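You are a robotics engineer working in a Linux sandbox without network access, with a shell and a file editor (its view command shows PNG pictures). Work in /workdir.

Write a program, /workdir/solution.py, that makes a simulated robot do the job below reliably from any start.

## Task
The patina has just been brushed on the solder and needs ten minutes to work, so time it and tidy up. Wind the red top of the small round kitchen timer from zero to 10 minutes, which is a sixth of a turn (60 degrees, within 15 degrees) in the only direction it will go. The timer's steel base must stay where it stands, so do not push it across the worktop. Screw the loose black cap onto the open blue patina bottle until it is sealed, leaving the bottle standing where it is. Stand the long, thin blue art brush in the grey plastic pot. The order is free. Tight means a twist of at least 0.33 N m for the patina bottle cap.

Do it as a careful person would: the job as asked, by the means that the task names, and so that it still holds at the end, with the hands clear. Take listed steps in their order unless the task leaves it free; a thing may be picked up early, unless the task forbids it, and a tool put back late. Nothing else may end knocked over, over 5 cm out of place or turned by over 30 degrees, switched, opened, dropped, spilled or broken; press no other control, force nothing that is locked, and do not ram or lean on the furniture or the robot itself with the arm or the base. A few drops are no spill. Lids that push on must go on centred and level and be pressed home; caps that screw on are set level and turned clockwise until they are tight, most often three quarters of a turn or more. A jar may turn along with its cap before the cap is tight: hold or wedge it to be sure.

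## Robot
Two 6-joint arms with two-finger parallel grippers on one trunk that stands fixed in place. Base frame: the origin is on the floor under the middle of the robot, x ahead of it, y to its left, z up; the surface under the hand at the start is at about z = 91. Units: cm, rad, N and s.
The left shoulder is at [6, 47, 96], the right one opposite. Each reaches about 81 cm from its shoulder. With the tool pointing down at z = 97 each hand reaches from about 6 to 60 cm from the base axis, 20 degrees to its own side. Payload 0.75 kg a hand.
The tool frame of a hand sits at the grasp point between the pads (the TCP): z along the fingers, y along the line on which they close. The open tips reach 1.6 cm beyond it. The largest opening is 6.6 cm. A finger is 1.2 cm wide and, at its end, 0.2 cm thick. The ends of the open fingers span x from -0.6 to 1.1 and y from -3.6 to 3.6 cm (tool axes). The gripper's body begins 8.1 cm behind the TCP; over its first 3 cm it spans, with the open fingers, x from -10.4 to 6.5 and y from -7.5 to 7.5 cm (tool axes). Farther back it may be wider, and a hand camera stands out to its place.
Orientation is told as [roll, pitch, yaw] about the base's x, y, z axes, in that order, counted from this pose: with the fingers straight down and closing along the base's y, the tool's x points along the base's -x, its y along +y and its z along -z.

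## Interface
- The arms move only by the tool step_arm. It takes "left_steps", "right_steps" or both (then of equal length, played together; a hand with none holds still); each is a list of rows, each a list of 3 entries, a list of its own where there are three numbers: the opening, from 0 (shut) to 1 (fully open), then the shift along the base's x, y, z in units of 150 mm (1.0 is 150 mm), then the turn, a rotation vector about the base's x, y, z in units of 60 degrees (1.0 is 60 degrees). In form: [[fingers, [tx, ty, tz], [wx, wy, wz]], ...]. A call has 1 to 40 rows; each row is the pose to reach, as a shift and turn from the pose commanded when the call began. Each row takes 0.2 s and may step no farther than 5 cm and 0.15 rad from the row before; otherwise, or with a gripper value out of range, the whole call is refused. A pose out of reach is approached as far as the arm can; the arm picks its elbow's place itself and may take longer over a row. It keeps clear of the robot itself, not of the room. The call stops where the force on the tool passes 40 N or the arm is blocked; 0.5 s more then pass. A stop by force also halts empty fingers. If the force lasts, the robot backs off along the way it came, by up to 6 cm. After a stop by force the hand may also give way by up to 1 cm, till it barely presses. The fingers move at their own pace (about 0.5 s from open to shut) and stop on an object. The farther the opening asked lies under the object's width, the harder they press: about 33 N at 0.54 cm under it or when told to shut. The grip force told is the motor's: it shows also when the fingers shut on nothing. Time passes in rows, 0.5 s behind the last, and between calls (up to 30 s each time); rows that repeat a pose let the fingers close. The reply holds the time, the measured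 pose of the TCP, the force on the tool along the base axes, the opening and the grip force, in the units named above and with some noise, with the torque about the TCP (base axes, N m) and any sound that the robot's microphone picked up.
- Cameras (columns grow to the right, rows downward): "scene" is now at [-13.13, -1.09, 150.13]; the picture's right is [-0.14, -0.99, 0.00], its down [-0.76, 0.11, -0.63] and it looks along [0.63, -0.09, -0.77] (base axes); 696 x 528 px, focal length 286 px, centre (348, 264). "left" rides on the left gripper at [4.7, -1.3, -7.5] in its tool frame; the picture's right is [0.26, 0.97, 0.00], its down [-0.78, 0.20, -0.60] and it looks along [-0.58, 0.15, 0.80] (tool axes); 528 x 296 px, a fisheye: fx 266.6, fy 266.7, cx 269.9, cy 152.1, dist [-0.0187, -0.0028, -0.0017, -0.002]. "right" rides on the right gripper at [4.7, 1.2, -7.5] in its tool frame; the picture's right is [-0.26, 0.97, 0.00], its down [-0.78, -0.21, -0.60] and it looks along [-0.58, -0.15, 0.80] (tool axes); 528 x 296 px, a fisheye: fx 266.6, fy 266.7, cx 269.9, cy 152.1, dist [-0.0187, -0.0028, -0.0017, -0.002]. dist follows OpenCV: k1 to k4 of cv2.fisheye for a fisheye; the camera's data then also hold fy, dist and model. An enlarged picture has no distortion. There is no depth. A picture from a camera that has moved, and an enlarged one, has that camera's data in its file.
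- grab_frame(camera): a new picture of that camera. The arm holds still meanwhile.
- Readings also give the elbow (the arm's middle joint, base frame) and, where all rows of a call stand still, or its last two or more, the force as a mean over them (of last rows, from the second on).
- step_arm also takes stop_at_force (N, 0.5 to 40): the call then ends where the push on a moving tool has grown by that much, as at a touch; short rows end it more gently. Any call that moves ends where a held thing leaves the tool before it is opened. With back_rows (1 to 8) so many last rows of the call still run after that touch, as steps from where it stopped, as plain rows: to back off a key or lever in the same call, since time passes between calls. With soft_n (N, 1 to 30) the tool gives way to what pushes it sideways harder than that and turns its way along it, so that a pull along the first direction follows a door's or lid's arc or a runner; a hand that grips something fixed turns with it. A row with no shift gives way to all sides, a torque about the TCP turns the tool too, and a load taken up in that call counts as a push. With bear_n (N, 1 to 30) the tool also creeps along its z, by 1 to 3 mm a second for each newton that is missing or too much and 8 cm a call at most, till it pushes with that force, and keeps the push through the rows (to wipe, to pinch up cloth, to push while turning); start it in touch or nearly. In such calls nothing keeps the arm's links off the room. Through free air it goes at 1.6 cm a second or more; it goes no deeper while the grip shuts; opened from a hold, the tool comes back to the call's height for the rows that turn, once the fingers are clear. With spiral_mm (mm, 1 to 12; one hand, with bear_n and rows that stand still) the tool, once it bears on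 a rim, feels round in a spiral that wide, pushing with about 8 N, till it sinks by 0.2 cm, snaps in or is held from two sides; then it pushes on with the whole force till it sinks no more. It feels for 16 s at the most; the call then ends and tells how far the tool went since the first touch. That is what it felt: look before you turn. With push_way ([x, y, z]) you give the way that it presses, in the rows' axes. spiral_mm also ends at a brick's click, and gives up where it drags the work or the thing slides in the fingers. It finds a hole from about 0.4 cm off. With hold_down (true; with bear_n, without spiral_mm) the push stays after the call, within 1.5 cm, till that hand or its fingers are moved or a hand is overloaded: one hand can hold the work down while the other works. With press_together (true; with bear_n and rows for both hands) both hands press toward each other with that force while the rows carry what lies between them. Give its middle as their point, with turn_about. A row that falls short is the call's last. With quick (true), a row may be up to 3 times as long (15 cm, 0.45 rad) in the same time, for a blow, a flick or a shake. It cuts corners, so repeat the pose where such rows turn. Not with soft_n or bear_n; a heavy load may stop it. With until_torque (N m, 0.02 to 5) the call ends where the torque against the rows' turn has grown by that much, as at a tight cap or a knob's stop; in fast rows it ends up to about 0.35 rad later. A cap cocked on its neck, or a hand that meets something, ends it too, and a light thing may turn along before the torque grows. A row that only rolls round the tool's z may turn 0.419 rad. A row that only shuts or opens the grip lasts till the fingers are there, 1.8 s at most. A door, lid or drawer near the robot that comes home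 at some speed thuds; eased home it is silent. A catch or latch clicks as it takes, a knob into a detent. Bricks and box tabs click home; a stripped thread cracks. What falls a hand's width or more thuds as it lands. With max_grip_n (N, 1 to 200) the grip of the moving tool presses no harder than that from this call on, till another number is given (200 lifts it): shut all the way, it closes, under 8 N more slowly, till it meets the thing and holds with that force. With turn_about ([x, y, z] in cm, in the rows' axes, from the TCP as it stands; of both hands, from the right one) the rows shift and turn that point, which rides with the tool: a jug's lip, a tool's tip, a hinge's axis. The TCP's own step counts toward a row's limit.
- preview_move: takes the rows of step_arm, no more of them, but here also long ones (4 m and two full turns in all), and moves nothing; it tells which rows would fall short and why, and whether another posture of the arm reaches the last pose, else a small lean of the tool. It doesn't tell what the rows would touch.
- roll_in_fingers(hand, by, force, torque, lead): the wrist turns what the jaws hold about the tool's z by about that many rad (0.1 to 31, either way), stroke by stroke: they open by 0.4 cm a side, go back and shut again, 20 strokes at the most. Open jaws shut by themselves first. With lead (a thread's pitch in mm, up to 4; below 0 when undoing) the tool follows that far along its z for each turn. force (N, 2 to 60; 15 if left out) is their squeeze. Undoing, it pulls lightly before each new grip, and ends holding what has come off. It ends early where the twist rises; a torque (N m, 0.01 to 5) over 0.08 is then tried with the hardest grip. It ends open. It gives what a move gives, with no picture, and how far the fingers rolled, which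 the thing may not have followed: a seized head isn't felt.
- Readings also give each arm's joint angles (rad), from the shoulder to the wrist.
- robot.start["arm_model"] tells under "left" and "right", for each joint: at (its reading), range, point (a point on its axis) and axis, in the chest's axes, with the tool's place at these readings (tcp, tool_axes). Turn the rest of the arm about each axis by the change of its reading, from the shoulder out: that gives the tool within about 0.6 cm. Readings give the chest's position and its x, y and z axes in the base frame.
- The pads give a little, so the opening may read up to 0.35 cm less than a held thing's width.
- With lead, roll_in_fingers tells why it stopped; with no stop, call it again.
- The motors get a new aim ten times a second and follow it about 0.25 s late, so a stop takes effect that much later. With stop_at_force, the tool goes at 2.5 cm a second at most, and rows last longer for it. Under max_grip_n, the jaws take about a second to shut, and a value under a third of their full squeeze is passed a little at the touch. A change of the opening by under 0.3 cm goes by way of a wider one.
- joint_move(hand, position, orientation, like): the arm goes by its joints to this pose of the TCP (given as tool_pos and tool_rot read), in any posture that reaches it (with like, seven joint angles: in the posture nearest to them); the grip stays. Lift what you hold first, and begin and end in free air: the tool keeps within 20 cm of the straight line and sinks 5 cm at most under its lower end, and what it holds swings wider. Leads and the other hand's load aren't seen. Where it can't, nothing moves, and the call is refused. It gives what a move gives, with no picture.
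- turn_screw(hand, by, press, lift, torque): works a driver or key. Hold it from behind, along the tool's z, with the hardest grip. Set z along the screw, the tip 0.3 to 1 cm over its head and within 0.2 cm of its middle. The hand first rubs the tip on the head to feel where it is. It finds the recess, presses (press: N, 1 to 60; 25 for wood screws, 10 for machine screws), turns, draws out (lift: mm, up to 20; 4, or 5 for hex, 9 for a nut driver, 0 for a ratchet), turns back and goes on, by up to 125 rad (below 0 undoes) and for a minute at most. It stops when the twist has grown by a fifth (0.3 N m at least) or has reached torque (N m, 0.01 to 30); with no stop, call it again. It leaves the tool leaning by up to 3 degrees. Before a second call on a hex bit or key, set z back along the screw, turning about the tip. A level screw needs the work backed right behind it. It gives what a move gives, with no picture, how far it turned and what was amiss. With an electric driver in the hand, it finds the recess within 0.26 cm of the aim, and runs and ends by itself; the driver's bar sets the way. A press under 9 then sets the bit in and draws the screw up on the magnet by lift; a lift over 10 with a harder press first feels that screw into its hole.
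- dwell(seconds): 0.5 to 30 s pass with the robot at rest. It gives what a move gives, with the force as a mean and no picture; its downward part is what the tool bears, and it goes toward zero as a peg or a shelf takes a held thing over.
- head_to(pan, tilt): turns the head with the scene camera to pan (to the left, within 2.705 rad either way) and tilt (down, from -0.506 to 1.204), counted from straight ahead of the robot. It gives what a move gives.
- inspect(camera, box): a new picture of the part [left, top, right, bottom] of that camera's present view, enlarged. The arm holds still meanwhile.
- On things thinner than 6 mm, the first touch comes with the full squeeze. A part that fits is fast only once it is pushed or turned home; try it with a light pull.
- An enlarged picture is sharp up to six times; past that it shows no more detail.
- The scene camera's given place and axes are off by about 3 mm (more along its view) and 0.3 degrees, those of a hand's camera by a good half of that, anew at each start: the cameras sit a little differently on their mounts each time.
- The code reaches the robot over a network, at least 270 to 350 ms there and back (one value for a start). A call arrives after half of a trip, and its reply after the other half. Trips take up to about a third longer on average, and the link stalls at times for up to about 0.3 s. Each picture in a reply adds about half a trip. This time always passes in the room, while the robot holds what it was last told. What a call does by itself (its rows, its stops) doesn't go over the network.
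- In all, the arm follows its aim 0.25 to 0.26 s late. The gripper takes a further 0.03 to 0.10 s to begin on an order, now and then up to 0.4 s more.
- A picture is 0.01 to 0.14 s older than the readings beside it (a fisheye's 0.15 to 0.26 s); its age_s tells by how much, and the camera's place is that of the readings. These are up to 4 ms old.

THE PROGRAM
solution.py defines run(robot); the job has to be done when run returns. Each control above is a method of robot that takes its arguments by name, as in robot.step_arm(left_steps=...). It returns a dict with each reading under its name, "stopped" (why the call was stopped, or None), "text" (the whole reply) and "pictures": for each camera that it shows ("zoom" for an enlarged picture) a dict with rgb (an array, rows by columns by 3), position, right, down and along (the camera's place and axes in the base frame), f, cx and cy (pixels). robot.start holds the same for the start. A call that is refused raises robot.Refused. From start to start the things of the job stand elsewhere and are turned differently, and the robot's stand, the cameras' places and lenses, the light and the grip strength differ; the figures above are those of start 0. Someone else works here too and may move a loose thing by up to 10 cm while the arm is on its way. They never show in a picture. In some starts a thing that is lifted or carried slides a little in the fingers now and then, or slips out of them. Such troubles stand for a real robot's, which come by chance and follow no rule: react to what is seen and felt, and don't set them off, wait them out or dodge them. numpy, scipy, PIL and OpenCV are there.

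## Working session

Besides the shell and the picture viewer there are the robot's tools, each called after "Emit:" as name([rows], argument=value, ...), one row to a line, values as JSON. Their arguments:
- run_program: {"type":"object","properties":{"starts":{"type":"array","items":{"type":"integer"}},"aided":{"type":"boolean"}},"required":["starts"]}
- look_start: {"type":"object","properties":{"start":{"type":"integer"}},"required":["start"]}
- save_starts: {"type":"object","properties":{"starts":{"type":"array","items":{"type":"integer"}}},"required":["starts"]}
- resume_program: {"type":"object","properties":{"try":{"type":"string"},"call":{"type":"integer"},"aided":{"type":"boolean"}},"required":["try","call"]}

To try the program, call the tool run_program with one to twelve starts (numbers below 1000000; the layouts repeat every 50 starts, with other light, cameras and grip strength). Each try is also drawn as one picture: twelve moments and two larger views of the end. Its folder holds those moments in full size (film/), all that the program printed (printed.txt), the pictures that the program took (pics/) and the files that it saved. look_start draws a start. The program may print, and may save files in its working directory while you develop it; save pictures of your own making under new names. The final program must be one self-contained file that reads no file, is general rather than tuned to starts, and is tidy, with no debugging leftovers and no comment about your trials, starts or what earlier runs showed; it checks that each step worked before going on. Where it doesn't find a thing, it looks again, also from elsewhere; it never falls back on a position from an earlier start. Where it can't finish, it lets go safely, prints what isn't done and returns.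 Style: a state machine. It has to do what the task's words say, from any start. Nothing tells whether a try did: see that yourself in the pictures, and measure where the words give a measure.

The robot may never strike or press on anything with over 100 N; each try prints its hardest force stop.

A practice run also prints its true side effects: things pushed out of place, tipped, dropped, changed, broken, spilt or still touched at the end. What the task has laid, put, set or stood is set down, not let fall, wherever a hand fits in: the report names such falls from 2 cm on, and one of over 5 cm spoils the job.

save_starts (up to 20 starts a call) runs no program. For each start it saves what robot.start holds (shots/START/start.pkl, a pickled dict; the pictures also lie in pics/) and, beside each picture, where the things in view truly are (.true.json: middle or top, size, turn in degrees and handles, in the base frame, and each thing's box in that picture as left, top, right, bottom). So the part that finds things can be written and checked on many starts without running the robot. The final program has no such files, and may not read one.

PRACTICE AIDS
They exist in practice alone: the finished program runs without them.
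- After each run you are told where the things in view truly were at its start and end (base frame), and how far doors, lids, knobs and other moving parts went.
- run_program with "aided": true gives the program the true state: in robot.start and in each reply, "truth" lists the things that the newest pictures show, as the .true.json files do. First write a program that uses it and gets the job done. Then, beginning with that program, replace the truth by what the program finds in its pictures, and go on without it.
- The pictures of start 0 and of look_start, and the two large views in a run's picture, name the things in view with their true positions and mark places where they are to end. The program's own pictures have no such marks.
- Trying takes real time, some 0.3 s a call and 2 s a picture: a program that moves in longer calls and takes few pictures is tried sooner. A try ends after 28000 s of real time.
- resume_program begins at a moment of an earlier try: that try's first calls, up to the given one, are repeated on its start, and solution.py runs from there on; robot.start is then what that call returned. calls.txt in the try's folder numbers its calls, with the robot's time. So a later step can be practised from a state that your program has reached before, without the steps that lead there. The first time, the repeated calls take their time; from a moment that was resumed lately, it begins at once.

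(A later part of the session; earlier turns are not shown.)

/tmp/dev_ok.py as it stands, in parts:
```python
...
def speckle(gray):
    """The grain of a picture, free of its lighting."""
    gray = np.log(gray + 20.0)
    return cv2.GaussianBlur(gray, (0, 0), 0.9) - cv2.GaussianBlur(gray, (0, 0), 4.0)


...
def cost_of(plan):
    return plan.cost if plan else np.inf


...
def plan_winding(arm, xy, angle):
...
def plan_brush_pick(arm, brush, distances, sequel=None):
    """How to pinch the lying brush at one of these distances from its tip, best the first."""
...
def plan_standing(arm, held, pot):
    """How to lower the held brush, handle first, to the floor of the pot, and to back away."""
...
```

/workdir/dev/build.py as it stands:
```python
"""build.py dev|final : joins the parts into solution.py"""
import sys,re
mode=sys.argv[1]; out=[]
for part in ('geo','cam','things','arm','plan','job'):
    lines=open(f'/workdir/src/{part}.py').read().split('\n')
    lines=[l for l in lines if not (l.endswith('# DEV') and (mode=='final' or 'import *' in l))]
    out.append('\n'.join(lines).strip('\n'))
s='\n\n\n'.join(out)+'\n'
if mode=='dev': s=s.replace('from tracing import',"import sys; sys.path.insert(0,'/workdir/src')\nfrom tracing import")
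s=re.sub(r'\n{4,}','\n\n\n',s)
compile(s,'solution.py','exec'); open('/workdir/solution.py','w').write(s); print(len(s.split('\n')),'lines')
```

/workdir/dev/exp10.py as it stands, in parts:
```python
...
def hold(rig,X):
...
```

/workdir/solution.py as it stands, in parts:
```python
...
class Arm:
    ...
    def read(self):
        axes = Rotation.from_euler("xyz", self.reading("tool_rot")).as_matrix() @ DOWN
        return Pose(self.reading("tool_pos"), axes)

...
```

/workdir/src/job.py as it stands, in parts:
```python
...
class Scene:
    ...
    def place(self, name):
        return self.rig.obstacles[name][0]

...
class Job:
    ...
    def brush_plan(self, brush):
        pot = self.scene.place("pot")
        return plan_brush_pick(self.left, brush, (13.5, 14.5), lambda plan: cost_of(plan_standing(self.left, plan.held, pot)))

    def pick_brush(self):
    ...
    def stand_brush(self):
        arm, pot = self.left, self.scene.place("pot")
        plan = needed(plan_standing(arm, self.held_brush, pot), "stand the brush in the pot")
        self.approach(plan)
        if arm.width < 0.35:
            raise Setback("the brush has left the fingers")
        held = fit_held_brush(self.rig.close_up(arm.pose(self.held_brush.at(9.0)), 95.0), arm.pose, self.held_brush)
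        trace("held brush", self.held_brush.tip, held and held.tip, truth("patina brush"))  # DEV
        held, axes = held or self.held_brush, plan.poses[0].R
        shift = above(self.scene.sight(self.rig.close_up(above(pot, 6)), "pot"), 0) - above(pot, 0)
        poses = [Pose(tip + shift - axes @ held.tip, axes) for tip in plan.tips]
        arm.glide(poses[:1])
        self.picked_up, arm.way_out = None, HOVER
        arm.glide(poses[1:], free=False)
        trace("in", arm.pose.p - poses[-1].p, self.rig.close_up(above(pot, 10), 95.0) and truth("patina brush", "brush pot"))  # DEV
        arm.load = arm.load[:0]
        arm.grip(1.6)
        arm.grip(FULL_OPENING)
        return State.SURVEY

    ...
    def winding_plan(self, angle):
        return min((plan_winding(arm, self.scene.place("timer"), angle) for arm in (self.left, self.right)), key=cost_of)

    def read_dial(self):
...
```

Emit:
run_program(starts=[31,32,33,36,37,38,39], aided=true)

```text
start 31: the program ran to its end; ended at 320 s after 214 calls; force stops 0; side effects: none; picture: runs/031_start31/film.png
truly, at the start (base frame, cm): timer dial middle [28.0, -2.8, 95.8], turned to 0.0 degrees (shut 0.0, open 355.0); patina bottle middle [34.2, -18.5, 98.4], turned -34.0 degrees; patina brush middle [63.0, 38.5, 91.5], turned -2.0 degrees; brush pot top [43.2, 15.4, 91.4], turned 70.0 degrees; kitchen timer middle [28.0, -2.8, 92.7], turned 175.0 degrees; patina bottle cap middle [37.0, -25.0, 91.8], turned -90.0 degrees; brush pot middle [43.2, 15.4, 96.0], turned 70.0 degrees; heart suncatcher middle [54.3, 17.0, 91.2], turned -82.0 degrees; towel unit drawer middle [46.4, -27.0, 78.8], slid to 0.0 (shut 0.0, open 47.5); stained paper towel middle [63.5, -25.5, 91.1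], its own corners [[49.3, -14.5, 91.0], [49.9, -37.2, 91.1], [77.7, -36.5, 91.2], [77.1, -13.8, 91.1]], 100% lying open; leaf suncatcher middle [56.9, 28.4, 91.2], turned -96.0 degrees; supply unit drawer middle [46.4, 13.0, 78.8], slid to 0.0 (shut 0.0, open 47.5)
truly, at the end (base frame, cm): timer dial middle [27.8, -2.8, 95.8], turned to 61.3 degrees (shut 0.0, open 355.0); patina bottle middle [33.8, -18.1, 98.4], turned -46.0 degrees; patina brush middle [42.2, 18.3, 101.3], turned 97.0 degrees; brush pot top [43.1, 15.4, 91.4], turned 67.0 degrees; kitchen timer middle [27.8, -2.8, 92.7], turned 175.0 degrees; grinder switch middle [50.9, 74.4, 95.7], turned to -7.0 degrees (shut -7.0, open 7.0); patina bottle cap middle [33.8, -18.1, 105.4], turned -28.0 degrees
truly, parts that move: timer dial turns from 0 (shut) to 355 (open) degrees: 0 at the start, 0 to 63.2 on the way, 61.3 at the end; towel unit drawer slides from 0 (shut) to 475 (open) mm: 0 at the start, 0 to 0 on the way, 0 at the end; supply unit drawer slides from 0 (shut) to 475 (open) mm: 0 at the start, 0 to 0 on the way, 0 at the end; grinder switch turns from -7 (shut) to 7 (open) degrees: -7 at the start, -7 to -7 on the way, -7 at the end; spray trigger turns from 0 (shut) to 20 (open) degrees: -0 at the start, -0 to -0 on the way, -0 at the end; light box power button slides from 0 (shut) to 2 (open) mm: -0 at the start, -0 to -0 on the way, -0 at the end; top tool unit drawer slides from 0 (shut) to 475 (open) mm: 0 at the start, 0 to 0 on the way, 0 at the end; diamond bit turns from 0 (shut) to 360 (open) degrees: 0 at the start, 0 to 0 on the way, 0 at the end
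The cap is tight at 0.62 N m

start 32: the program ran to its end; ended at 306 s after 219 calls; force stops 0; side effects: none; picture: runs/031_start32/film.png
truly, at the start (base frame, cm): timer dial middle [44.2, 5.5, 95.8], turned to 0.0 degrees (shut 0.0, open 355.0); patina bottle middle [30.1, -22.5, 98.4], turned 26.0 degrees; patina brush middle [68.0, 38.5, 91.5], turned -2.0 degrees; brush pot top [34.0, 25.9, 91.4], turned 80.0 degrees; kitchen timer middle [44.2, 5.5, 92.7], turned -62.0 degrees; brush pot middle [34.0, 25.9, 96.0], turned 80.0 degrees; patina bottle cap middle [42.0, -25.0, 91.8], turned -90.0 degrees; heart suncatcher middle [59.3, 17.0, 91.2], turned -82.0 degrees
truly, at the end (base frame, cm): timer dial middle [44.2, 5.8, 95.8], turned to 61.0 degrees (shut 0.0, open 355.0); patina bottle middle [29.9, -22.5, 98.4], turned 16.0 degrees; patina brush middle [36.8, 24.7, 101.3], turned -24.0 degrees; brush pot top [34.0, 25.9, 91.4], turned 80.0 degrees; kitchen timer middle [44.2, 5.8, 92.7], turned -62.0 degrees; patina bottle cap middle [29.9, -22.5, 105.4], turned 17.0 degrees; brush pot middle [34.0, 25.9, 96.0], turned 80.0 degrees; grinder switch middle [55.9, 74.4, 95.7], turned to -7.0 degrees (shut -7.0, open 7.0)
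truly, parts that move: timer dial turns from 0 (shut) to 355 (open) degrees: 0 at the start, 0 to 68.7 on the way, 61 at the end; grinder switch turns from -7 (shut) to 7 (open) degrees: -7 at the start, -7 to -7 on the way, -7 at the end; towel unit drawer slides from 0 (shut) to 475 (open) mm: 0 at the start, 0 to 0 on the way, 0 at the end; supply unit drawer slides from 0 (shut) to 475 (open) mm: 0 at the start, 0 to 0 on the way, 0 at the end; top tool unit drawer slides from 0 (shut) to 475 (open) mm: 0 at the start, 0 to 0 on the way, 0 at the end; light box power button slides from 0 (shut) to 2 (open) mm: -0 at the start, -0 to -0 on the way, -0 at the end; spray trigger turns from 0 (shut) to 20 (open) degrees: -0 at the start, -0 to -0 on the way, -0 at the end
The cap is tight at 0.54 N m

start 33: the program ran to its end; ended at 323 s after 215 calls; force stops 0; side effects: none; picture: runs/031_start33/film.png
truly, at the start (base frame, cm): timer dial middle [30.3, -1.3, 95.8], turned to 0.0 degrees (shut 0.0, open 355.0); patina bottle middle [42.0, -15.5, 98.4], turned -174.0 degrees; patina brush middle [63.0, 38.5, 91.5], turned -2.0 degrees; brush pot top [37.0, 23.2, 91.4], turned -63.0 degrees; kitchen timer middle [30.3, -1.3, 92.7], turned 144.0 degrees; brush pot middle [37.0, 23.2, 96.0], turned -63.0 degrees; patina bottle cap middle [37.0, -25.0, 91.8], turned -90.0 degrees; heart suncatcher middle [54.3, 17.0, 91.2], turned -82.0 degrees; leaf suncatcher middle [56.9, 28.5, 91.2], turned -96.0 degrees; supply unit drawer middle [46.4, 13.0, 78.8], slid to 0.0 (shut 0.0, open 47.5)
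truly, at the end (base frame, cm): timer dial middle [30.3, -1.4, 95.8], turned to 60.4 degrees (shut 0.0, open 355.0); patina bottle middle [41.7, -15.7, 98.4], turned -179.0 degrees; patina brush middle [37.7, 20.3, 101.3], turned -77.0 degrees; brush pot top [37.0, 23.2, 91.4], turned -63.0 degrees; kitchen timer middle [30.3, -1.4, 92.7], turned 143.0 degrees; grinder switch middle [50.9, 74.4, 95.7], turned to -7.0 degrees (shut -7.0, open 7.0); brush pot middle [37.0, 23.2, 96.0], turned -63.0 degrees
truly, parts that move: timer dial turns from 0 (shut) to 355 (open) degrees: 0 at the start, 0 to 62.3 on the way, 60.4 at the end; supply unit drawer slides from 0 (shut) to 475 (open) mm: 0 at the start, 0 to 0 on the way, 0 at the end; towel unit drawer slides from 0 (shut) to 475 (open) mm: 0 at the start, 0 to 0 on the way, 0 at the end; grinder switch turns from -7 (shut) to 7 (open) degrees: -7 at the start, -7 to -7 on the way, -7 at the end; spray trigger turns from 0 (shut) to 20 (open) degrees: -0 at the start, -0 to -0 on the way, -0 at the end; diamond bit turns from 0 (shut) to 360 (open) degrees: 0 at the start, 0 to 0 on the way, 0 at the end; top tool unit drawer slides from 0 (shut) to 475 (open) mm: 0 at the start, 0 to 0 on the way, 0 at the end; light box power button slides from 0 (shut) to 2 (open) mm: -0 at the start, -0 to -0 on the way, -0 at the end
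The cap is tight at 0.64 N m

start 36: the program ran to its end; ended at 315 s after 212 calls; force stops 0; side effects: none; picture: runs/031_start36/film.png
truly, at the start (base frame, cm): timer dial middle [29.7, -8.3, 95.8], turned to 0.0 degrees (shut 0.0, open 355.0); patina bottle middle [33.0, -20.9, 98.4], turned 41.0 degrees; patina brush middle [63.0, 28.5, 91.5], turned -2.0 degrees; brush pot top [42.4, 17.3, 91.4], turned -105.0 degrees; kitchen timer middle [29.7, -8.3, 92.7], turned -106.0 degrees; patina bottle cap middle [37.0, -35.0, 91.8], turned -90.0 degrees; grinder switch middle [50.9, 64.4, 95.7], turned to -7.0 degrees (shut -7.0, open 7.0); brush pot middle [42.4, 17.3, 96.0], turned -105.0 degrees; blue glass with a burr middle [58.5, 71.5, 100.1], turned -80.0 degrees; top tool unit drawer middle [46.2, 53.0, 78.5], slid to 0.0 (shut 0.0, open 47.5); light box middle [64.5, 44.0, 92.1], turned 0.0 degrees
truly, at the end (base frame, cm): timer dial middle [29.7, -8.5, 95.8], turned to 57.5 degrees (shut 0.0, open 355.0); patina bottle middle [32.5, -20.7, 98.4], turned 29.0 degrees; patina brush middle [45.4, 17.1, 101.4], turned 5.0 degrees; brush pot top [42.3, 17.2, 91.4], turned -103.0 degrees; kitchen timer middle [29.7, -8.5, 92.7], turned -110.0 degrees; grinder switch middle [50.9, 64.4, 95.7], turned to -7.0 degrees (shut -7.0, open 7.0); patina bottle cap middle [32.5, -20.7, 105.4], turned 29.0 degrees; blue glass with a burr middle [58.5, 71.5, 100.1], turned -80.0 degrees
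truly, parts that move: timer dial turns from 0 (shut) to 355 (open) degrees: 0 at the start, 0 to 59.3 on the way, 57.5 at the end; grinder switch turns from -7 (shut) to 7 (open) degrees: -7 at the start, -7 to -7 on the way, -7 at the end; top tool unit drawer slides from 0 (shut) to 475 (open) mm: 0 at the start, 0 to 0 on the way, 0 at the end; towel unit drawer slides from 0 (shut) to 475 (open) mm: 0 at the start, 0 to 0 on the way, 0 at the end; supply unit drawer slides from 0 (shut) to 475 (open) mm: 0 at the start, 0 to 0 on the way, 0 at the end; spray trigger turns from 0 (shut) to 20 (open) degrees: -0 at the start, -0 to -0 on the way, -0 at the end; light box power button slides from 0 (shut) to 2 (open) mm: -0 at the start, -0 to -0 on the way, -0 at the end; diamond bit turns from 0 (shut) to 360 (open) degrees: 0 at the start, 0 to 0 on the way, 0 at the end
The cap is tight at 0.52 N m

start 37: the program ran to its end; ended at 320 s after 223 calls; force stops 0; side effects: none; picture: runs/031_start37/film.png
truly, at the start (base frame, cm): timer dial middle [28.2, 16.7, 95.8], turned to 0.0 degrees (shut 0.0, open 355.0); patina bottle middle [29.4, -7.4, 98.4], turned 70.0 degrees; patina brush middle [63.0, 38.5, 91.5], turned -2.0 degrees; brush pot top [35.9, 37.6, 91.4], turned 117.0 degrees; kitchen timer middle [28.2, 16.7, 92.7], turned -165.0 degrees; brush pot middle [35.9, 37.6, 96.0], turned 117.0 degrees; patina bottle cap middle [37.0, -25.0, 91.8], turned -90.0 degrees; heart suncatcher middle [54.3, 17.0, 91.2], turned -82.0 degrees; leaf suncatcher middle [56.9, 28.5, 91.2], turned -96.0 degrees; supply unit drawer middle [46.4, 13.0, 78.8], slid to 0.0 (shut 0.0, open 47.5); bluebird suncatcher middle [66.3, -58.2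, 92.3], turned -88.0 degrees
truly, at the end (base frame, cm): timer dial middle [28.2, 16.9, 95.8], turned to 62.5 degrees (shut 0.0, open 355.0); patina bottle middle [28.9, -7.6, 98.4], turned 63.0 degrees; patina brush middle [38.2, 39.6, 101.3], turned 30.0 degrees; brush pot top [35.9, 37.6, 91.4], turned 117.0 degrees; kitchen timer middle [28.2, 16.9, 92.7], turned -164.0 degrees; brush pot middle [35.9, 37.6, 96.0], turned 117.0 degrees; grinder switch middle [50.9, 74.4, 95.7], turned to -7.0 degrees (shut -7.0, open 7.0)
truly, parts that move: timer dial turns from 0 (shut) to 355 (open) degrees: 0 at the start, 0 to 64.2 on the way, 62.5 at the end; supply unit drawer slides from 0 (shut) to 475 (open) mm: 0 at the start, 0 to 0 on the way, 0 at the end; grinder switch turns from -7 (shut) to 7 (open) degrees: -7 at the start, -7 to -7 on the way, -7 at the end; towel unit drawer slides from 0 (shut) to 475 (open) mm: 0 at the start, 0 to 0 on the way, 0 at the end; top tool unit drawer slides from 0 (shut) to 475 (open) mm: 0 at the start, 0 to 0 on the way, 0 at the end; spray trigger turns from 0 (shut) to 20 (open) degrees: -0 at the start, -0 to -0 on the way, -0 at the end; light box power button slides from 0 (shut) to 2 (open) mm: -0 at the start, -0 to -0 on the way, -0 at the end
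The cap is tight at 0.62 N m

start 38: the program ran to its end; ended at 316 s after 215 calls; force stops 0; side effects: none; picture: runs/031_start38/film.png
truly, at the start (base frame, cm): timer dial middle [41.2, 3.5, 95.8], turned to 0.0 degrees (shut 0.0, open 355.0); patina bottle middle [34.8, -17.8, 98.4], turned 29.0 degrees; patina brush middle [63.0, 38.5, 91.5], turned -2.0 degrees; brush pot top [41.5, 31.1, 91.4], turned -76.0 degrees; kitchen timer middle [41.2, 3.5, 92.7], turned 147.0 degrees; brush pot middle [41.5, 31.1, 96.0], turned -76.0 degrees; patina bottle cap middle [37.0, -25.0, 91.8], turned -90.0 degrees; heart suncatcher middle [54.3, 17.0, 91.2], turned -82.0 degrees; leaf suncatcher middle [56.9, 28.4, 91.2], turned -96.0 degrees; supply unit drawer middle [46.4, 13.0, 78.8], slid to 0.0 (shut 0.0, open 47.5)
truly, at the end (base frame, cm): timer dial middle [41.1, 3.3, 95.8], turned to 59.3 degrees (shut 0.0, open 355.0); patina bottle middle [35.0, -18.0, 98.4], turned 17.0 degrees; patina brush middle [44.3, 29.9, 101.3], turned -16.0 degrees; brush pot top [41.5, 31.1, 91.4], turned -76.0 degrees; kitchen timer middle [41.1, 3.3, 92.7], turned 145.0 degrees; brush pot middle [41.5, 31.1, 96.0], turned -76.0 degrees; grinder switch middle [50.9, 74.4, 95.7], turned to -7.0 degrees (shut -7.0, open 7.0); patina bottle cap middle [35.0, -18.0, 105.4], turned 144.0 degrees
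truly, parts that move: timer dial turns from 0 (shut) to 355 (open) degrees: 0 at the start, 0 to 61.1 on the way, 59.3 at the end; supply unit drawer slides from 0 (shut) to 475 (open) mm: 0 at the start, 0 to 0 on the way, 0 at the end; grinder switch turns from -7 (shut) to 7 (open) degrees: -7 at the start, -7 to -7 on the way, -7 at the end; towel unit drawer slides from 0 (shut) to 475 (open) mm: 0 at the start, 0 to 0 on the way, 0 at the end; spray trigger turns from 0 (shut) to 20 (open) degrees: -0 at the start, -0 to -0 on the way, -0 at the end; top tool unit drawer slides from 0 (shut) to 475 (open) mm: 0 at the start, 0 to 0 on the way, 0 at the end; light box power button slides from 0 (shut) to 2 (open) mm: -0 at the start, -0 to -0 on the way, -0 at the end
The cap is tight at 0.63 N m

start 39: the program ran to its end; ended at 327 s after 215 calls; force stops 0; side effects: none; picture: runs/031_start39/film.png
truly, at the start (base frame, cm): timer dial middle [36.2, 9.4, 95.8], turned to 0.0 degrees (shut 0.0, open 355.0); patina bottle middle [34.3, -11.5, 98.4], turned -26.0 degrees; patina brush middle [63.0, 38.5, 91.5], turned -2.0 degrees; brush pot top [34.4, 37.4, 91.4], turned -61.0 degrees; kitchen timer middle [36.2, 9.4, 92.7], turned -83.0 degrees; brush pot middle [34.4, 37.4, 96.0], turned -61.0 degrees; patina bottle cap middle [37.0, -25.0, 91.8], turned -90.0 degrees; heart suncatcher middle [54.3, 17.0, 91.2], turned -82.0 degrees; leaf suncatcher middle [56.9, 28.5, 91.2], turned -96.0 degrees; supply unit drawer middle [46.4, 13.0, 78.8], slid to 0.0 (shut 0.0, open 47.5)
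truly, at the end (base frame, cm): timer dial middle [36.5, 9.4, 95.8], turned to 60.4 degrees (shut 0.0, open 355.0); patina bottle middle [33.9, -11.7, 98.4], turned -38.0 degrees; patina brush middle [35.8, 40.0, 101.3], turned 57.0 degrees; brush pot top [34.4, 37.4, 91.4], turned -61.0 degrees; kitchen timer middle [36.5, 9.4, 92.7], turned -84.0 degrees; brush pot middle [34.4, 37.4, 96.0], turned -61.0 degrees; grinder switch middle [50.9, 74.4, 95.7], turned to -7.0 degrees (shut -7.0, open 7.0)
truly, parts that move: timer dial turns from 0 (shut) to 355 (open) degrees: 0 at the start, 0 to 62.4 on the way, 60.4 at the end; supply unit drawer slides from 0 (shut) to 475 (open) mm: 0 at the start, 0 to 0 on the way, 0 at the end; towel unit drawer slides from 0 (shut) to 475 (open) mm: 0 at the start, 0 to 0 on the way, 0 at the end; grinder switch turns from -7 (shut) to 7 (open) degrees: -7 at the start, -7 to -7 on the way, -7 at the end; spray trigger turns from 0 (shut) to 20 (open) degrees: -0 at the start, -0 to -0 on the way, -0 at the end; top tool unit drawer slides from 0 (shut) to 475 (open) mm: 0 at the start, 0 to 0 on the way, 0 at the end; light box power button slides from 0 (shut) to 2 (open) mm: -0 at the start, -0 to -0 on the way, -0 at the end
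The cap is tight at 0.51 N m
```

```bash
cd /workdir && grep -h "SETBACK\|MOVED" runs/031_*/trace.txt | cut -c1-150; python3 dev/build.py final && cat > dev/lint.py <<'E'
import ast,re,collections
s=open('/workdir/solution.py').read(); t=ast.parse(s)
names=collections.Counter(re.findall(r'[A-Za-z_]\w*',s))
for n in ast.walk(t):
    if isinstance(n,(ast.FunctionDef,ast.ClassDef)) and names[n.name]==1 and n.name.upper() not in names: print('unused def',n.name)
    if isinstance(n,(ast.Import,ast.ImportFrom)):
        for a in n.names:
            if names[a.asname or a.name]==1: print('unused import',a.name)
    if isinstance(n,ast.FunctionDef):
        st={x.id for x in ast.walk(n) if isinstance(x,ast.Name) and isinstance(x.ctx,ast.Store)}|{a.arg for a in n.args.args}
        ld={x.id for x in ast.walk(n) if isinstance(x,ast.Name) and isinstance(x.ctx,ast.Load)}
        u=st-ld-{'_'}
        if u: print('unused in',n.name,u)
ld={x.id for x in ast.walk(t) if isinstance(x,ast.Name) and isinstance(x.ctx,ast.Load)}
st={x.id for x in ast.walk(t) if isinstance(x,ast.Name) and isinstance(x.ctx,ast.Store)}
print('never loaded',st-ld)
import builtins
defs={n.name for n in ast.walk(t) if isinstance(n,(ast.FunctionDef,ast.ClassDef))}|{a.arg for a in ast.walk(t) if isinstance(a,ast.arg)}|{a.asname or a.name for a in ast.walk(t) if isinstance(a,ast.alias)}|{h.name for h in ast.walk(t) if isinstance(h,ast.ExceptHandler)}
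print('undefined',ld-st-defs-set(dir(builtins)))
sa={x.attr for x in ast.walk(t) if isinstance(x,ast.Attribute) and isinstance(x.ctx,ast.Store)}
la={x.attr for x in ast.walk(t) if isinstance(x,ast.Attribute) and isinstance(x.ctx,ast.Load)}
print('attr never loaded',sa-la)
print([ (i+1,len(l)) for i,l in enumerate(s.split('\n')) if len(l)>120])
E
python3 dev/lint.py; grep -n "trace\|truth\|\.info\|DEV\|open(" solution.py; head -20 solution.py
```

```text
52 69 MOVED patina bottle [29.3 -7.7 98.4] [29.3 -7.7 99.4] 67.00 67.00 0
54 73 MOVED patina bottle [29.3 -7.7 99.4] [29.2 -7.7 98.4] 67.00 67.00 1
1801 lines
unused def __matmul__
unused def __call__
never loaded {'SURVEY', 'DONE', 'LOOK_AGAIN', 'PICK_BRUSH', 'CELL', 'TIGHTEN_CAP', 'SEAT_CAP', 'LOW', 'FETCH_BOTTLE', 'WIND_TIMER', 'FETCH_BRUSH', 'HOLD_BOTTLE', 'LET_GO', 'PICK_CAP', 'STAND_BRUSH', 'RETURN_BOTTLE', '_', 'SHAPE', 'HALF_PATCH'}
undefined set()
attr never loaded set()
[(1718, 126), (1765, 121)]
from contextlib import contextmanager, suppress
from enum import Enum, auto
from itertools import islice, product, takewhile

import cv2
import numpy as np
from scipy.optimize import least_squares
from scipy.spatial.transform import Rotation

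# ---------------------------------------------------------------- geometry

TABLE_Z = 91.0
EX, EY, EZ = np.eye(3)
DOWN = np.diag([-1.0, 1.0, -1.0])
SIDE = {"left": 1.0, "right": -1.0}
OTHER = {"left": "right", "right": "left"}
FULL_OPENING = 6.6

UPPER_ARM, FOREARM, HAND_LENGTH = 30.585, 30.0, 19.973
UPPER_ARM_ELEVATION = 1.3749
```

```bash
cd /workdir && python3 - <<'E'
def sub(f,a,b):
    s=open(f).read(); assert s.count(a)==1,(f,a,s.count(a)); open(f,'w').write(s.replace(a,b))
j='src/job.py'
sub(j,'''        pot = self.scene.place("pot")
        return plan_brush_pick(self.left, brush, (13.5, 14.5), lambda plan: cost_of(plan_standing(self.left, plan.held, pot)))
''','''        arm, pot = self.left, self.scene.place("pot")
        return plan_brush_pick(arm, brush, (13.5, 14.5), lambda plan: cost_of(plan_standing(arm, plan.held, pot)))
''')
sub(j,'''        return min((plan_winding(arm, self.scene.place("timer"), angle) for arm in (self.left, self.right)), key=cost_of)
''','''        plans = [plan_winding(arm, self.scene.place("timer"), angle) for arm in (self.left, self.right)]
        return min(plans, key=cost_of)
''')
g=open('src/geo.py').read()
if not g.startswith('"""'):
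    open('src/geo.py','w').write('''"""Caps the patina bottle, stands the brush in its pot and winds the timer to ten minutes.

The head finds the things by colour and outline and maps the worktop's speckle. Each hand's camera
matches that map to learn where the hand truly is, and sights a thing again before taking hold.
Job, at the end of the file, is the state machine; it surveys the worktop anew after every step.
Lengths are in cm and angles in rad, in the base frame unless said otherwise.
"""

'''+g)
E
python3 dev/build.py final && python3 dev/lint.py | tail -3
```

```text
1810 lines
undefined set()
attr never loaded set()
[]
```

Emit:
run_program(starts=[205,212,226,234,200,221,225,215])

```text
start 205: the program ran to its end; ended at 361 s after 259 calls; force stops 0; side effects: none; picture: runs/032_start205/film.png
truly, at the start (base frame, cm): timer dial middle [27.6, 5.9, 95.8], turned to 0.0 degrees (shut 0.0, open 355.0); patina bottle middle [49.5, -6.8, 98.4], turned -45.0 degrees; patina brush middle [63.0, 38.5, 91.5], turned -2.0 degrees; brush pot top [41.8, 21.0, 91.4], turned -50.0 degrees; kitchen timer middle [27.6, 5.9, 92.7], turned 25.0 degrees; brush pot middle [41.8, 21.0, 96.0], turned -50.0 degrees; patina bottle cap middle [37.0, -25.0, 91.8], turned -90.0 degrees; heart suncatcher middle [54.3, 17.0, 91.2], turned -82.0 degrees; leaf suncatcher middle [56.9, 28.5, 91.2], turned -96.0 degrees; supply unit drawer middle [46.4, 13.0, 78.8], slid to 0.0 (shut 0.0, open 47.5)
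truly, at the end (base frame, cm): timer dial middle [27.6, 6.0, 95.8], turned to 62.1 degrees (shut 0.0, open 355.0); patina bottle middle [49.0, -7.3, 98.4], turned -51.0 degrees; patina brush middle [44.4, 22.4, 101.3], turned 38.0 degrees; brush pot top [41.8, 21.0, 91.4], turned -50.0 degrees; kitchen timer middle [27.6, 6.0, 92.7], turned 25.0 degrees; grinder switch middle [50.9, 74.4, 95.7], turned to -7.0 degrees (shut -7.0, open 7.0)
truly, parts that move: timer dial turns from 0 (shut) to 355 (open) degrees: 0 at the start, 0 to 63.9 on the way, 62.1 at the end; supply unit drawer slides from 0 (shut) to 475 (open) mm: 0 at the start, 0 to 0 on the way, 0 at the end; towel unit drawer slides from 0 (shut) to 475 (open) mm: 0 at the start, 0 to 0 on the way, 0 at the end; grinder switch turns from -7 (shut) to 7 (open) degrees: -7 at the start, -7 to -7 on the way, -7 at the end; spray trigger turns from 0 (shut) to 20 (open) degrees: -0 at the start, -0 to -0 on the way, -0 at the end; light box power button slides from 0 (shut) to 2 (open) mm: -0 at the start, -0 to -0 on the way, -0 at the end; top tool unit drawer slides from 0 (shut) to 475 (open) mm: 0 at the start, 0 to 0 on the way, 0 at the end
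The cap is tight at 0.64 N m
PICK_BRUSH: the brush is not where it was

start 212: the program ran to its end; ended at 457 s after 314 calls; force stops 0; side effects: none; picture: runs/032_start212/film.png
truly, at the start (base frame, cm): timer dial middle [28.0, -12.9, 95.8], turned to 0.0 degrees (shut 0.0, open 355.0); patina bottle middle [27.9, -30.4, 98.4], turned -74.0 degrees; patina brush middle [63.0, 28.5, 91.5], turned -2.0 degrees; brush pot top [28.8, 24.8, 91.4], turned -63.0 degrees; kitchen timer middle [28.0, -12.9, 92.7], turned -128.0 degrees; patina bottle cap middle [37.0, -35.0, 91.8], turned -90.0 degrees; brush pot middle [28.8, 24.8, 96.0], turned -63.0 degrees; grinder switch middle [50.9, 64.4, 95.7], turned to -7.0 degrees (shut -7.0, open 7.0); blue glass with a burr middle [58.6, 71.5, 100.1], turned -80.0 degrees; top tool unit drawer middle [46.2, 53.0, 78.5], slid to 0.0 (shut 0.0, open 47.5); light box middle [64.5, 44.0, 92.1], turned 0.0 degrees; heart suncatcher middle [54.3, 7.0, 91.2], turned -82.0 degrees; towel unit drawer middle [46.4, -37.0, 78.8], slid to 0.0 (shut 0.0, open 47.5); stained paper towel middle [63.5, -35.5, 91.1], its own corners [[49.3, -24.5, 91.0], [49.9, -47.2, 91.1], [77.7, -46.5, 91.2], [77.1, -23.8, 91.1]], 100% lying open
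truly, at the end (base frame, cm): timer dial middle [28.0, -13.0, 95.8], turned to 59.9 degrees (shut 0.0, open 355.0); patina bottle middle [27.6, -30.7, 98.4], turned -76.0 degrees; patina brush middle [30.5, 22.3, 101.4], turned -42.0 degrees; brush pot top [28.8, 24.8, 91.4], turned -63.0 degrees; kitchen timer middle [28.0, -13.0, 92.7], turned -130.0 degrees; patina bottle cap middle [27.6, -30.7, 105.4], turned 32.0 degrees; grinder switch middle [50.9, 64.4, 95.7], turned to -7.0 degrees (shut -7.0, open 7.0); brush pot middle [28.8, 24.8, 96.0], turned -63.0 degrees; blue glass with a burr middle [58.6, 71.5, 100.1], turned -80.0 degrees
truly, parts that move: timer dial turns from 0 (shut) to 355 (open) degrees: 0 at the start, 0 to 61.7 on the way, 59.9 at the end; grinder switch turns from -7 (shut) to 7 (open) degrees: -7 at the start, -7 to -7 on the way, -7 at the end; top tool unit drawer slides from 0 (shut) to 475 (open) mm: 0 at the start, 0 to 0 on the way, 0 at the end; towel unit drawer slides from 0 (shut) to 475 (open) mm: 0 at the start, 0 to 0 on the way, 0 at the end; supply unit drawer slides from 0 (shut) to 475 (open) mm: 0 at the start, 0 to 0 on the way, 0 at the end; spray trigger turns from 0 (shut) to 20 (open) degrees: -0 at the start, -0 to -0 on the way, -0 at the end; light box power button slides from 0 (shut) to 2 (open) mm: -0 at the start, -0 to -0 on the way, -0 at the end
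FETCH_BOTTLE: the bottle does not come up with its cap
The cap is tight at 0.59 N m

start 226: the program ran to its end; ended at 392 s after 252 calls; force stops 0; side effects: none; picture: runs/032_start226/film.png
truly, at the start (base frame, cm): timer dial middle [39.1, -16.5, 95.8], turned to 0.0 degrees (shut 0.0, open 355.0); patina bottle middle [45.5, -34.8, 98.4], turned 163.0 degrees; patina brush middle [63.0, 28.5, 91.5], turned -2.0 degrees; brush pot top [36.7, 17.9, 91.4], turned 72.0 degrees; kitchen timer middle [39.1, -16.5, 92.7], turned -80.0 degrees; patina bottle cap middle [37.0, -35.0, 91.8], turned -90.0 degrees; grinder switch middle [50.9, 64.4, 95.7], turned to -7.0 degrees (shut -7.0, open 7.0); brush pot middle [36.7, 17.9, 96.0], turned 72.0 degrees; blue glass with a burr middle [58.5, 71.5, 100.1], turned -80.0 degrees; top tool unit drawer middle [46.2, 53.0, 78.5], slid to 0.0 (shut 0.0, open 47.5); light box middle [64.5, 44.0, 92.1], turned 0.0 degrees; towel unit drawer middle [46.4, -37.0, 78.8], slid to 0.0 (shut 0.0, open 47.5)
truly, at the end (base frame, cm): timer dial middle [39.0, -16.6, 95.8], turned to 60.4 degrees (shut 0.0, open 355.0); patina bottle middle [44.4, -35.6, 98.4], turned 161.0 degrees; patina brush middle [39.7, 17.6, 101.3], turned 5.0 degrees; brush pot top [36.7, 17.9, 91.4], turned 72.0 degrees; kitchen timer middle [39.0, -16.6, 92.7], turned -81.0 degrees; patina bottle cap middle [44.4, -35.6, 105.4], turned -116.0 degrees; grinder switch middle [50.9, 64.4, 95.7], turned to -7.0 degrees (shut -7.0, open 7.0); blue glass with a burr middle [58.5, 71.5, 100.1], turned -80.0 degrees
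truly, parts that move: timer dial turns from 0 (shut) to 355 (open) degrees: 0 at the start, 0 to 62 on the way, 60.4 at the end; grinder switch turns from -7 (shut) to 7 (open) degrees: -7 at the start, -7 to -7 on the way, -7 at the end; top tool unit drawer slides from 0 (shut) to 475 (open) mm: 0 at the start, 0 to 0 on the way, 0 at the end; towel unit drawer slides from 0 (shut) to 475 (open) mm: 0 at the start, 0 to 0 on the way, 0 at the end; supply unit drawer slides from 0 (shut) to 475 (open) mm: 0 at the start, 0 to 0 on the way, 0 at the end; light box power button slides from 0 (shut) to 2 (open) mm: -0 at the start, -0 to -0 on the way, -0 at the end; spray trigger turns from 0 (shut) to 20 (open) degrees: -0 at the start, -0 to -0 on the way, -0 at the end; diamond bit turns from 0 (shut) to 360 (open) degrees: 0 at the start, 0 to 0 on the way, 0 at the end
The cap is tight at 0.59 N m

start 234: the program ran to its end; ended at 440 s after 293 calls; force stops 0; side effects: none; picture: runs/032_start234/film.png
truly, at the start (base frame, cm): timer dial middle [56.7, -9.9, 95.8], turned to 0.0 degrees (shut 0.0, open 355.0); patina bottle middle [31.5, -38.6, 98.4], turned 54.0 degrees; patina brush middle [68.0, 23.5, 91.5], turned -2.0 degrees; brush pot top [38.1, 21.5, 91.4], turned 51.0 degrees; kitchen timer middle [56.7, -9.9, 92.7], turned -26.0 degrees; brush pot middle [38.1, 21.5, 96.0], turned 51.0 degrees; patina bottle cap middle [42.0, -40.0, 91.8], turned -90.0 degrees; grinder switch middle [55.9, 59.4, 95.7], turned to -7.0 degrees (shut -7.0, open 7.0); blue glass with a burr middle [63.6, 66.5, 100.1], turned -80.0 degrees
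truly, at the end (base frame, cm): timer dial middle [56.7, -10.0, 95.8], turned to 62.9 degrees (shut 0.0, open 355.0); patina bottle middle [31.0, -38.4, 98.4], turned 32.0 degrees; patina brush middle [38.7, 18.5, 101.3], turned -85.0 degrees; brush pot top [38.1, 21.5, 91.4], turned 51.0 degrees; kitchen timer middle [56.7, -10.0, 92.7], turned -26.0 degrees; patina bottle cap middle [31.0, -38.4, 105.4], turned -33.0 degrees; grinder switch middle [55.9, 59.4, 95.7], turned to -7.0 degrees (shut -7.0, open 7.0); brush pot middle [38.1, 21.5, 96.0], turned 51.0 degrees; blue glass with a burr middle [63.6, 66.5, 100.1], turned -80.0 degrees
truly, parts that move: timer dial turns from 0 (shut) to 355 (open) degrees: 0 at the start, 0 to 64.4 on the way, 62.9 at the end; grinder switch turns from -7 (shut) to 7 (open) degrees: -7 at the start, -7 to -7 on the way, -7 at the end; towel unit drawer slides from 0 (shut) to 475 (open) mm: 0 at the start, 0 to 0 on the way, 0 at the end; supply unit drawer slides from 0 (shut) to 475 (open) mm: 0 at the start, 0 to 0 on the way, 0 at the end; top tool unit drawer slides from 0 (shut) to 475 (open) mm: 0 at the start, 0 to 0 on the way, 0 at the end; spray trigger turns from 0 (shut) to 20 (open) degrees: -0 at the start, -0 to -0 on the way, -0 at the end; diamond bit turns from 0 (shut) to 360 (open) degrees: 0 at the start, 0 to 0 on the way, 0 at the end; light box power button slides from 0 (shut) to 2 (open) mm: -0 at the start, -0 to -0 on the way, -0 at the end
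The cap is tight at 0.58 N m

start 200: the program ran to its end; ended at 419 s after 275 calls; force stops 0; side effects: none; picture: runs/032_start200/film.png
truly, at the start (base frame, cm): timer dial middle [36.9, 5.0, 95.8], turned to 0.0 degrees (shut 0.0, open 355.0); patina bottle middle [50.2, -22.7, 98.4], turned -128.0 degrees; patina brush middle [68.0, 33.5, 91.5], turned -2.0 degrees; brush pot top [44.2, 29.3, 91.4], turned -25.0 degrees; kitchen timer middle [36.9, 5.0, 92.7], turned 147.0 degrees; brush pot middle [44.2, 29.3, 96.0], turned -25.0 degrees; patina bottle cap middle [42.0, -30.0, 91.8], turned -90.0 degrees; heart suncatcher middle [59.3, 12.0, 91.2], turned -82.0 degrees; leaf suncatcher middle [61.9, 23.5, 91.2], turned -96.0 degrees; supply unit drawer middle [51.4, 8.0, 78.8], slid to 0.0 (shut 0.0, open 47.5)
truly, at the end (base frame, cm): timer dial middle [37.0, 5.2, 95.8], turned to 55.1 degrees (shut 0.0, open 355.0); patina bottle middle [49.7, -22.9, 98.4], turned -130.0 degrees; patina brush middle [46.0, 27.0, 101.3], turned -62.0 degrees; brush pot top [44.2, 29.5, 91.4], turned -27.0 degrees; kitchen timer middle [37.0, 5.2, 92.7], turned 141.0 degrees; brush pot middle [44.2, 29.5, 96.0], turned -27.0 degrees; grinder switch middle [55.9, 69.4, 95.7], turned to -7.0 degrees (shut -7.0, open 7.0); patina bottle cap middle [49.7, -22.9, 105.4], turned 30.0 degrees
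truly, parts that move: timer dial turns from 0 (shut) to 355 (open) degrees: 0 at the start, 0 to 56.8 on the way, 55.1 at the end; supply unit drawer slides from 0 (shut) to 475 (open) mm: 0 at the start, 0 to 0 on the way, 0 at the end; grinder switch turns from -7 (shut) to 7 (open) degrees: -7 at the start, -7 to -7 on the way, -7 at the end; towel unit drawer slides from 0 (shut) to 475 (open) mm: 0 at the start, 0 to 0 on the way, 0 at the end; spray trigger turns from 0 (shut) to 20 (open) degrees: -0 at the start, -0 to -0 on the way, -0 at the end; top tool unit drawer slides from 0 (shut) to 475 (open) mm: 0 at the start, 0 to 0 on the way, 0 at the end; light box power button slides from 0 (shut) to 2 (open) mm: -0 at the start, -0 to -0 on the way, -0 at the end; diamond bit turns from 0 (shut) to 360 (open) degrees: 0 at the start, 0 to 0 on the way, 0 at the end
The cap is tight at 0.62 N m

start 221: the program ran to its end; ended at 303 s after 207 calls; force stops 0; side effects: none; picture: runs/032_start221/film.png
truly, at the start (base frame, cm): timer dial middle [50.0, -7.4, 95.8], turned to 0.0 degrees (shut 0.0, open 355.0); patina bottle middle [28.5, -19.7, 98.4], turned 75.0 degrees; patina brush middle [63.0, 28.5, 91.5], turned -2.0 degrees; brush pot top [41.8, 7.0, 91.4], turned 177.0 degrees; kitchen timer middle [50.0, -7.4, 92.7], turned 154.0 degrees; patina bottle cap middle [37.0, -35.0, 91.8], turned -90.0 degrees; grinder switch middle [50.9, 64.4, 95.7], turned to -7.0 degrees (shut -7.0, open 7.0); brush pot middle [41.8, 7.0, 96.0], turned 177.0 degrees; blue glass with a burr middle [58.6, 71.5, 100.1], turned -80.0 degrees; top tool unit drawer middle [46.2, 53.0, 78.5], slid to 0.0 (shut 0.0, open 47.5); light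 box middle [64.5, 44.0, 92.1], turned 0.0 degrees; heart suncatcher middle [54.3, 7.0, 91.2], turned -82.0 degrees
truly, at the end (base frame, cm): timer dial middle [50.0, -7.5, 95.8], turned to 63.8 degrees (shut 0.0, open 355.0); patina bottle middle [28.4, -19.6, 98.4], turned 66.0 degrees; patina brush middle [44.6, 6.0, 101.4], turned -7.0 degrees; brush pot top [41.8, 7.0, 91.4], turned 177.0 degrees; kitchen timer middle [50.0, -7.5, 92.7], turned 158.0 degrees; grinder switch middle [50.9, 64.4, 95.7], turned to -7.0 degrees (shut -7.0, open 7.0); patina bottle cap middle [28.4, -19.6, 105.4], turned 28.0 degrees; blue glass with a burr middle [58.6, 71.5, 100.1], turned -80.0 degrees
truly, parts that move: timer dial turns from 0 (shut) to 355 (open) degrees: 0 at the start, 0 to 71.7 on the way, 63.8 at the end; grinder switch turns from -7 (shut) to 7 (open) degrees: -7 at the start, -7 to -7 on the way, -7 at the end; top tool unit drawer slides from 0 (shut) to 475 (open) mm: 0 at the start, 0 to 0 on the way, 0 at the end; towel unit drawer slides from 0 (shut) to 475 (open) mm: 0 at the start, 0 to 0 on the way, 0 at the end; supply unit drawer slides from 0 (shut) to 475 (open) mm: 0 at the start, 0 to 0 on the way, 0 at the end; spray trigger turns from 0 (shut) to 20 (open) degrees: -0 at the start, -0 to -0 on the way, -0 at the end; diamond bit turns from 0 (shut) to 360 (open) degrees: 0 at the start, 0 to 0 on the way, 0 at the end; light box power button slides from 0 (shut) to 2 (open) mm: -0 at the start, -0 to -0 on the way, -0 at the end
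The cap is tight at 0.64 N m

start 225: the program ran to its end; ended at 388 s after 264 calls; force stops 0; side effects: none; picture: runs/032_start225/film.png
truly, at the start (base frame, cm): timer dial middle [43.2, 5.6, 95.8], turned to 0.0 degrees (shut 0.0, open 355.0); patina bottle middle [41.3, -11.1, 98.4], turned -52.0 degrees; patina brush middle [63.0, 43.5, 91.5], turned -2.0 degrees; brush pot top [42.2, 40.3, 91.4], turned -21.0 degrees; kitchen timer middle [43.2, 5.6, 92.7], turned -7.0 degrees; patina bottle cap middle [37.0, -20.0, 91.8], turned -90.0 degrees; brush pot middle [42.2, 40.3, 96.0], turned -21.0 degrees; heart suncatcher middle [54.3, 22.0, 91.2], turned -82.0 degrees; bluebird suncatcher middle [66.3, -53.2, 92.3], turned -88.0 degrees; supply unit drawer middle [46.4, 18.0, 78.8], slid to 0.0 (shut 0.0, open 47.5); leaf suncatcher middle [56.9, 33.5, 91.2], turned -96.0 degrees
truly, at the end (base frame, cm): timer dial middle [43.1, 5.7, 95.8], turned to 58.8 degrees (shut 0.0, open 355.0); patina bottle middle [41.0, -11.7, 98.4], turned -58.0 degrees; patina brush middle [42.3, 37.4, 101.3], turned -82.0 degrees; brush pot top [42.2, 40.3, 91.4], turned -21.0 degrees; kitchen timer middle [43.1, 5.7, 92.7], turned -10.0 degrees; brush pot middle [42.2, 40.3, 96.0], turned -21.0 degrees; grinder switch middle [50.9, 79.4, 95.7], turned to -7.0 degrees (shut -7.0, open 7.0)
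truly, parts that move: timer dial turns from 0 (shut) to 355 (open) degrees: 0 at the start, 0 to 60.6 on the way, 58.8 at the end; supply unit drawer slides from 0 (shut) to 475 (open) mm: 0 at the start, 0 to 0 on the way, 0 at the end; grinder switch turns from -7 (shut) to 7 (open) degrees: -7 at the start, -7 to -7 on the way, -7 at the end; towel unit drawer slides from 0 (shut) to 475 (open) mm: 0 at the start, 0 to 0 on the way, 0 at the end; spray trigger turns from 0 (shut) to 20 (open) degrees: -0 at the start, -0 to -0 on the way, -0 at the end; light box power button slides from 0 (shut) to 2 (open) mm: -0 at the start, -0 to -0 on the way, -0 at the end; top tool unit drawer slides from 0 (shut) to 475 (open) mm: 0 at the start, 0 to 0 on the way, 0 at the end
The cap is tight at 0.68 N m
WIND_TIMER: the fingers did not get round the thing

start 215: the program ran to its end; ended at 338 s after 225 calls; force stops 0; side effects: none; picture: runs/032_start215/film.png
truly, at the start (base frame, cm): timer dial middle [30.4, 10.3, 95.8], turned to 0.0 degrees (shut 0.0, open 355.0); patina bottle middle [48.8, -7.2, 98.4], turned 137.0 degrees; patina brush middle [63.0, 38.5, 91.5], turned -2.0 degrees; brush pot top [39.2, 27.9, 91.4], turned -105.0 degrees; kitchen timer middle [30.4, 10.3, 92.7], turned -89.0 degrees; brush pot middle [39.2, 27.9, 96.0], turned -105.0 degrees; patina bottle cap middle [37.0, -25.0, 91.8], turned -90.0 degrees; heart suncatcher middle [54.3, 17.0, 91.2], turned -82.0 degrees; leaf suncatcher middle [56.9, 28.5, 91.2], turned -96.0 degrees; supply unit drawer middle [46.4, 13.0, 78.8], slid to 0.0 (shut 0.0, open 47.5)
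truly, at the end (base frame, cm): timer dial middle [30.5, 10.3, 95.8], turned to 61.2 degrees (shut 0.0, open 355.0); patina bottle middle [48.3, -7.5, 98.4], turned 134.0 degrees; patina brush middle [42.0, 26.9, 101.3], turned -24.0 degrees; brush pot top [39.2, 27.9, 91.4], turned -105.0 degrees; kitchen timer middle [30.5, 10.3, 92.7], turned -89.0 degrees; brush pot middle [39.2, 27.9, 96.0], turned -105.0 degrees; grinder switch middle [50.9, 74.4, 95.7], turned to -7.0 degrees (shut -7.0, open 7.0)
truly, parts that move: timer dial turns from 0 (shut) to 355 (open) degrees: 0 at the start, 0 to 62.9 on the way, 61.2 at the end; supply unit drawer slides from 0 (shut) to 475 (open) mm: 0 at the start, 0 to 0 on the way, 0 at the end; towel unit drawer slides from 0 (shut) to 475 (open) mm: 0 at the start, 0 to 0 on the way, 0 at the end; grinder switch turns from -7 (shut) to 7 (open) degrees: -7 at the start, -7 to -7 on the way, -7 at the end; spray trigger turns from 0 (shut) to 20 (open) degrees: -0 at the start, -0 to -0 on the way, -0 at the end; diamond bit turns from 0 (shut) to 360 (open) degrees: 0 at the start, 0 to 0 on the way, 0 at the end; top tool unit drawer slides from 0 (shut) to 475 (open) mm: 0 at the start, 0 to 0 on the way, 0 at the end; light box power button slides from 0 (shut) to 2 (open) mm: -0 at the start, -0 to -0 on the way, -0 at the end
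The cap is tight at 0.64 N m
```

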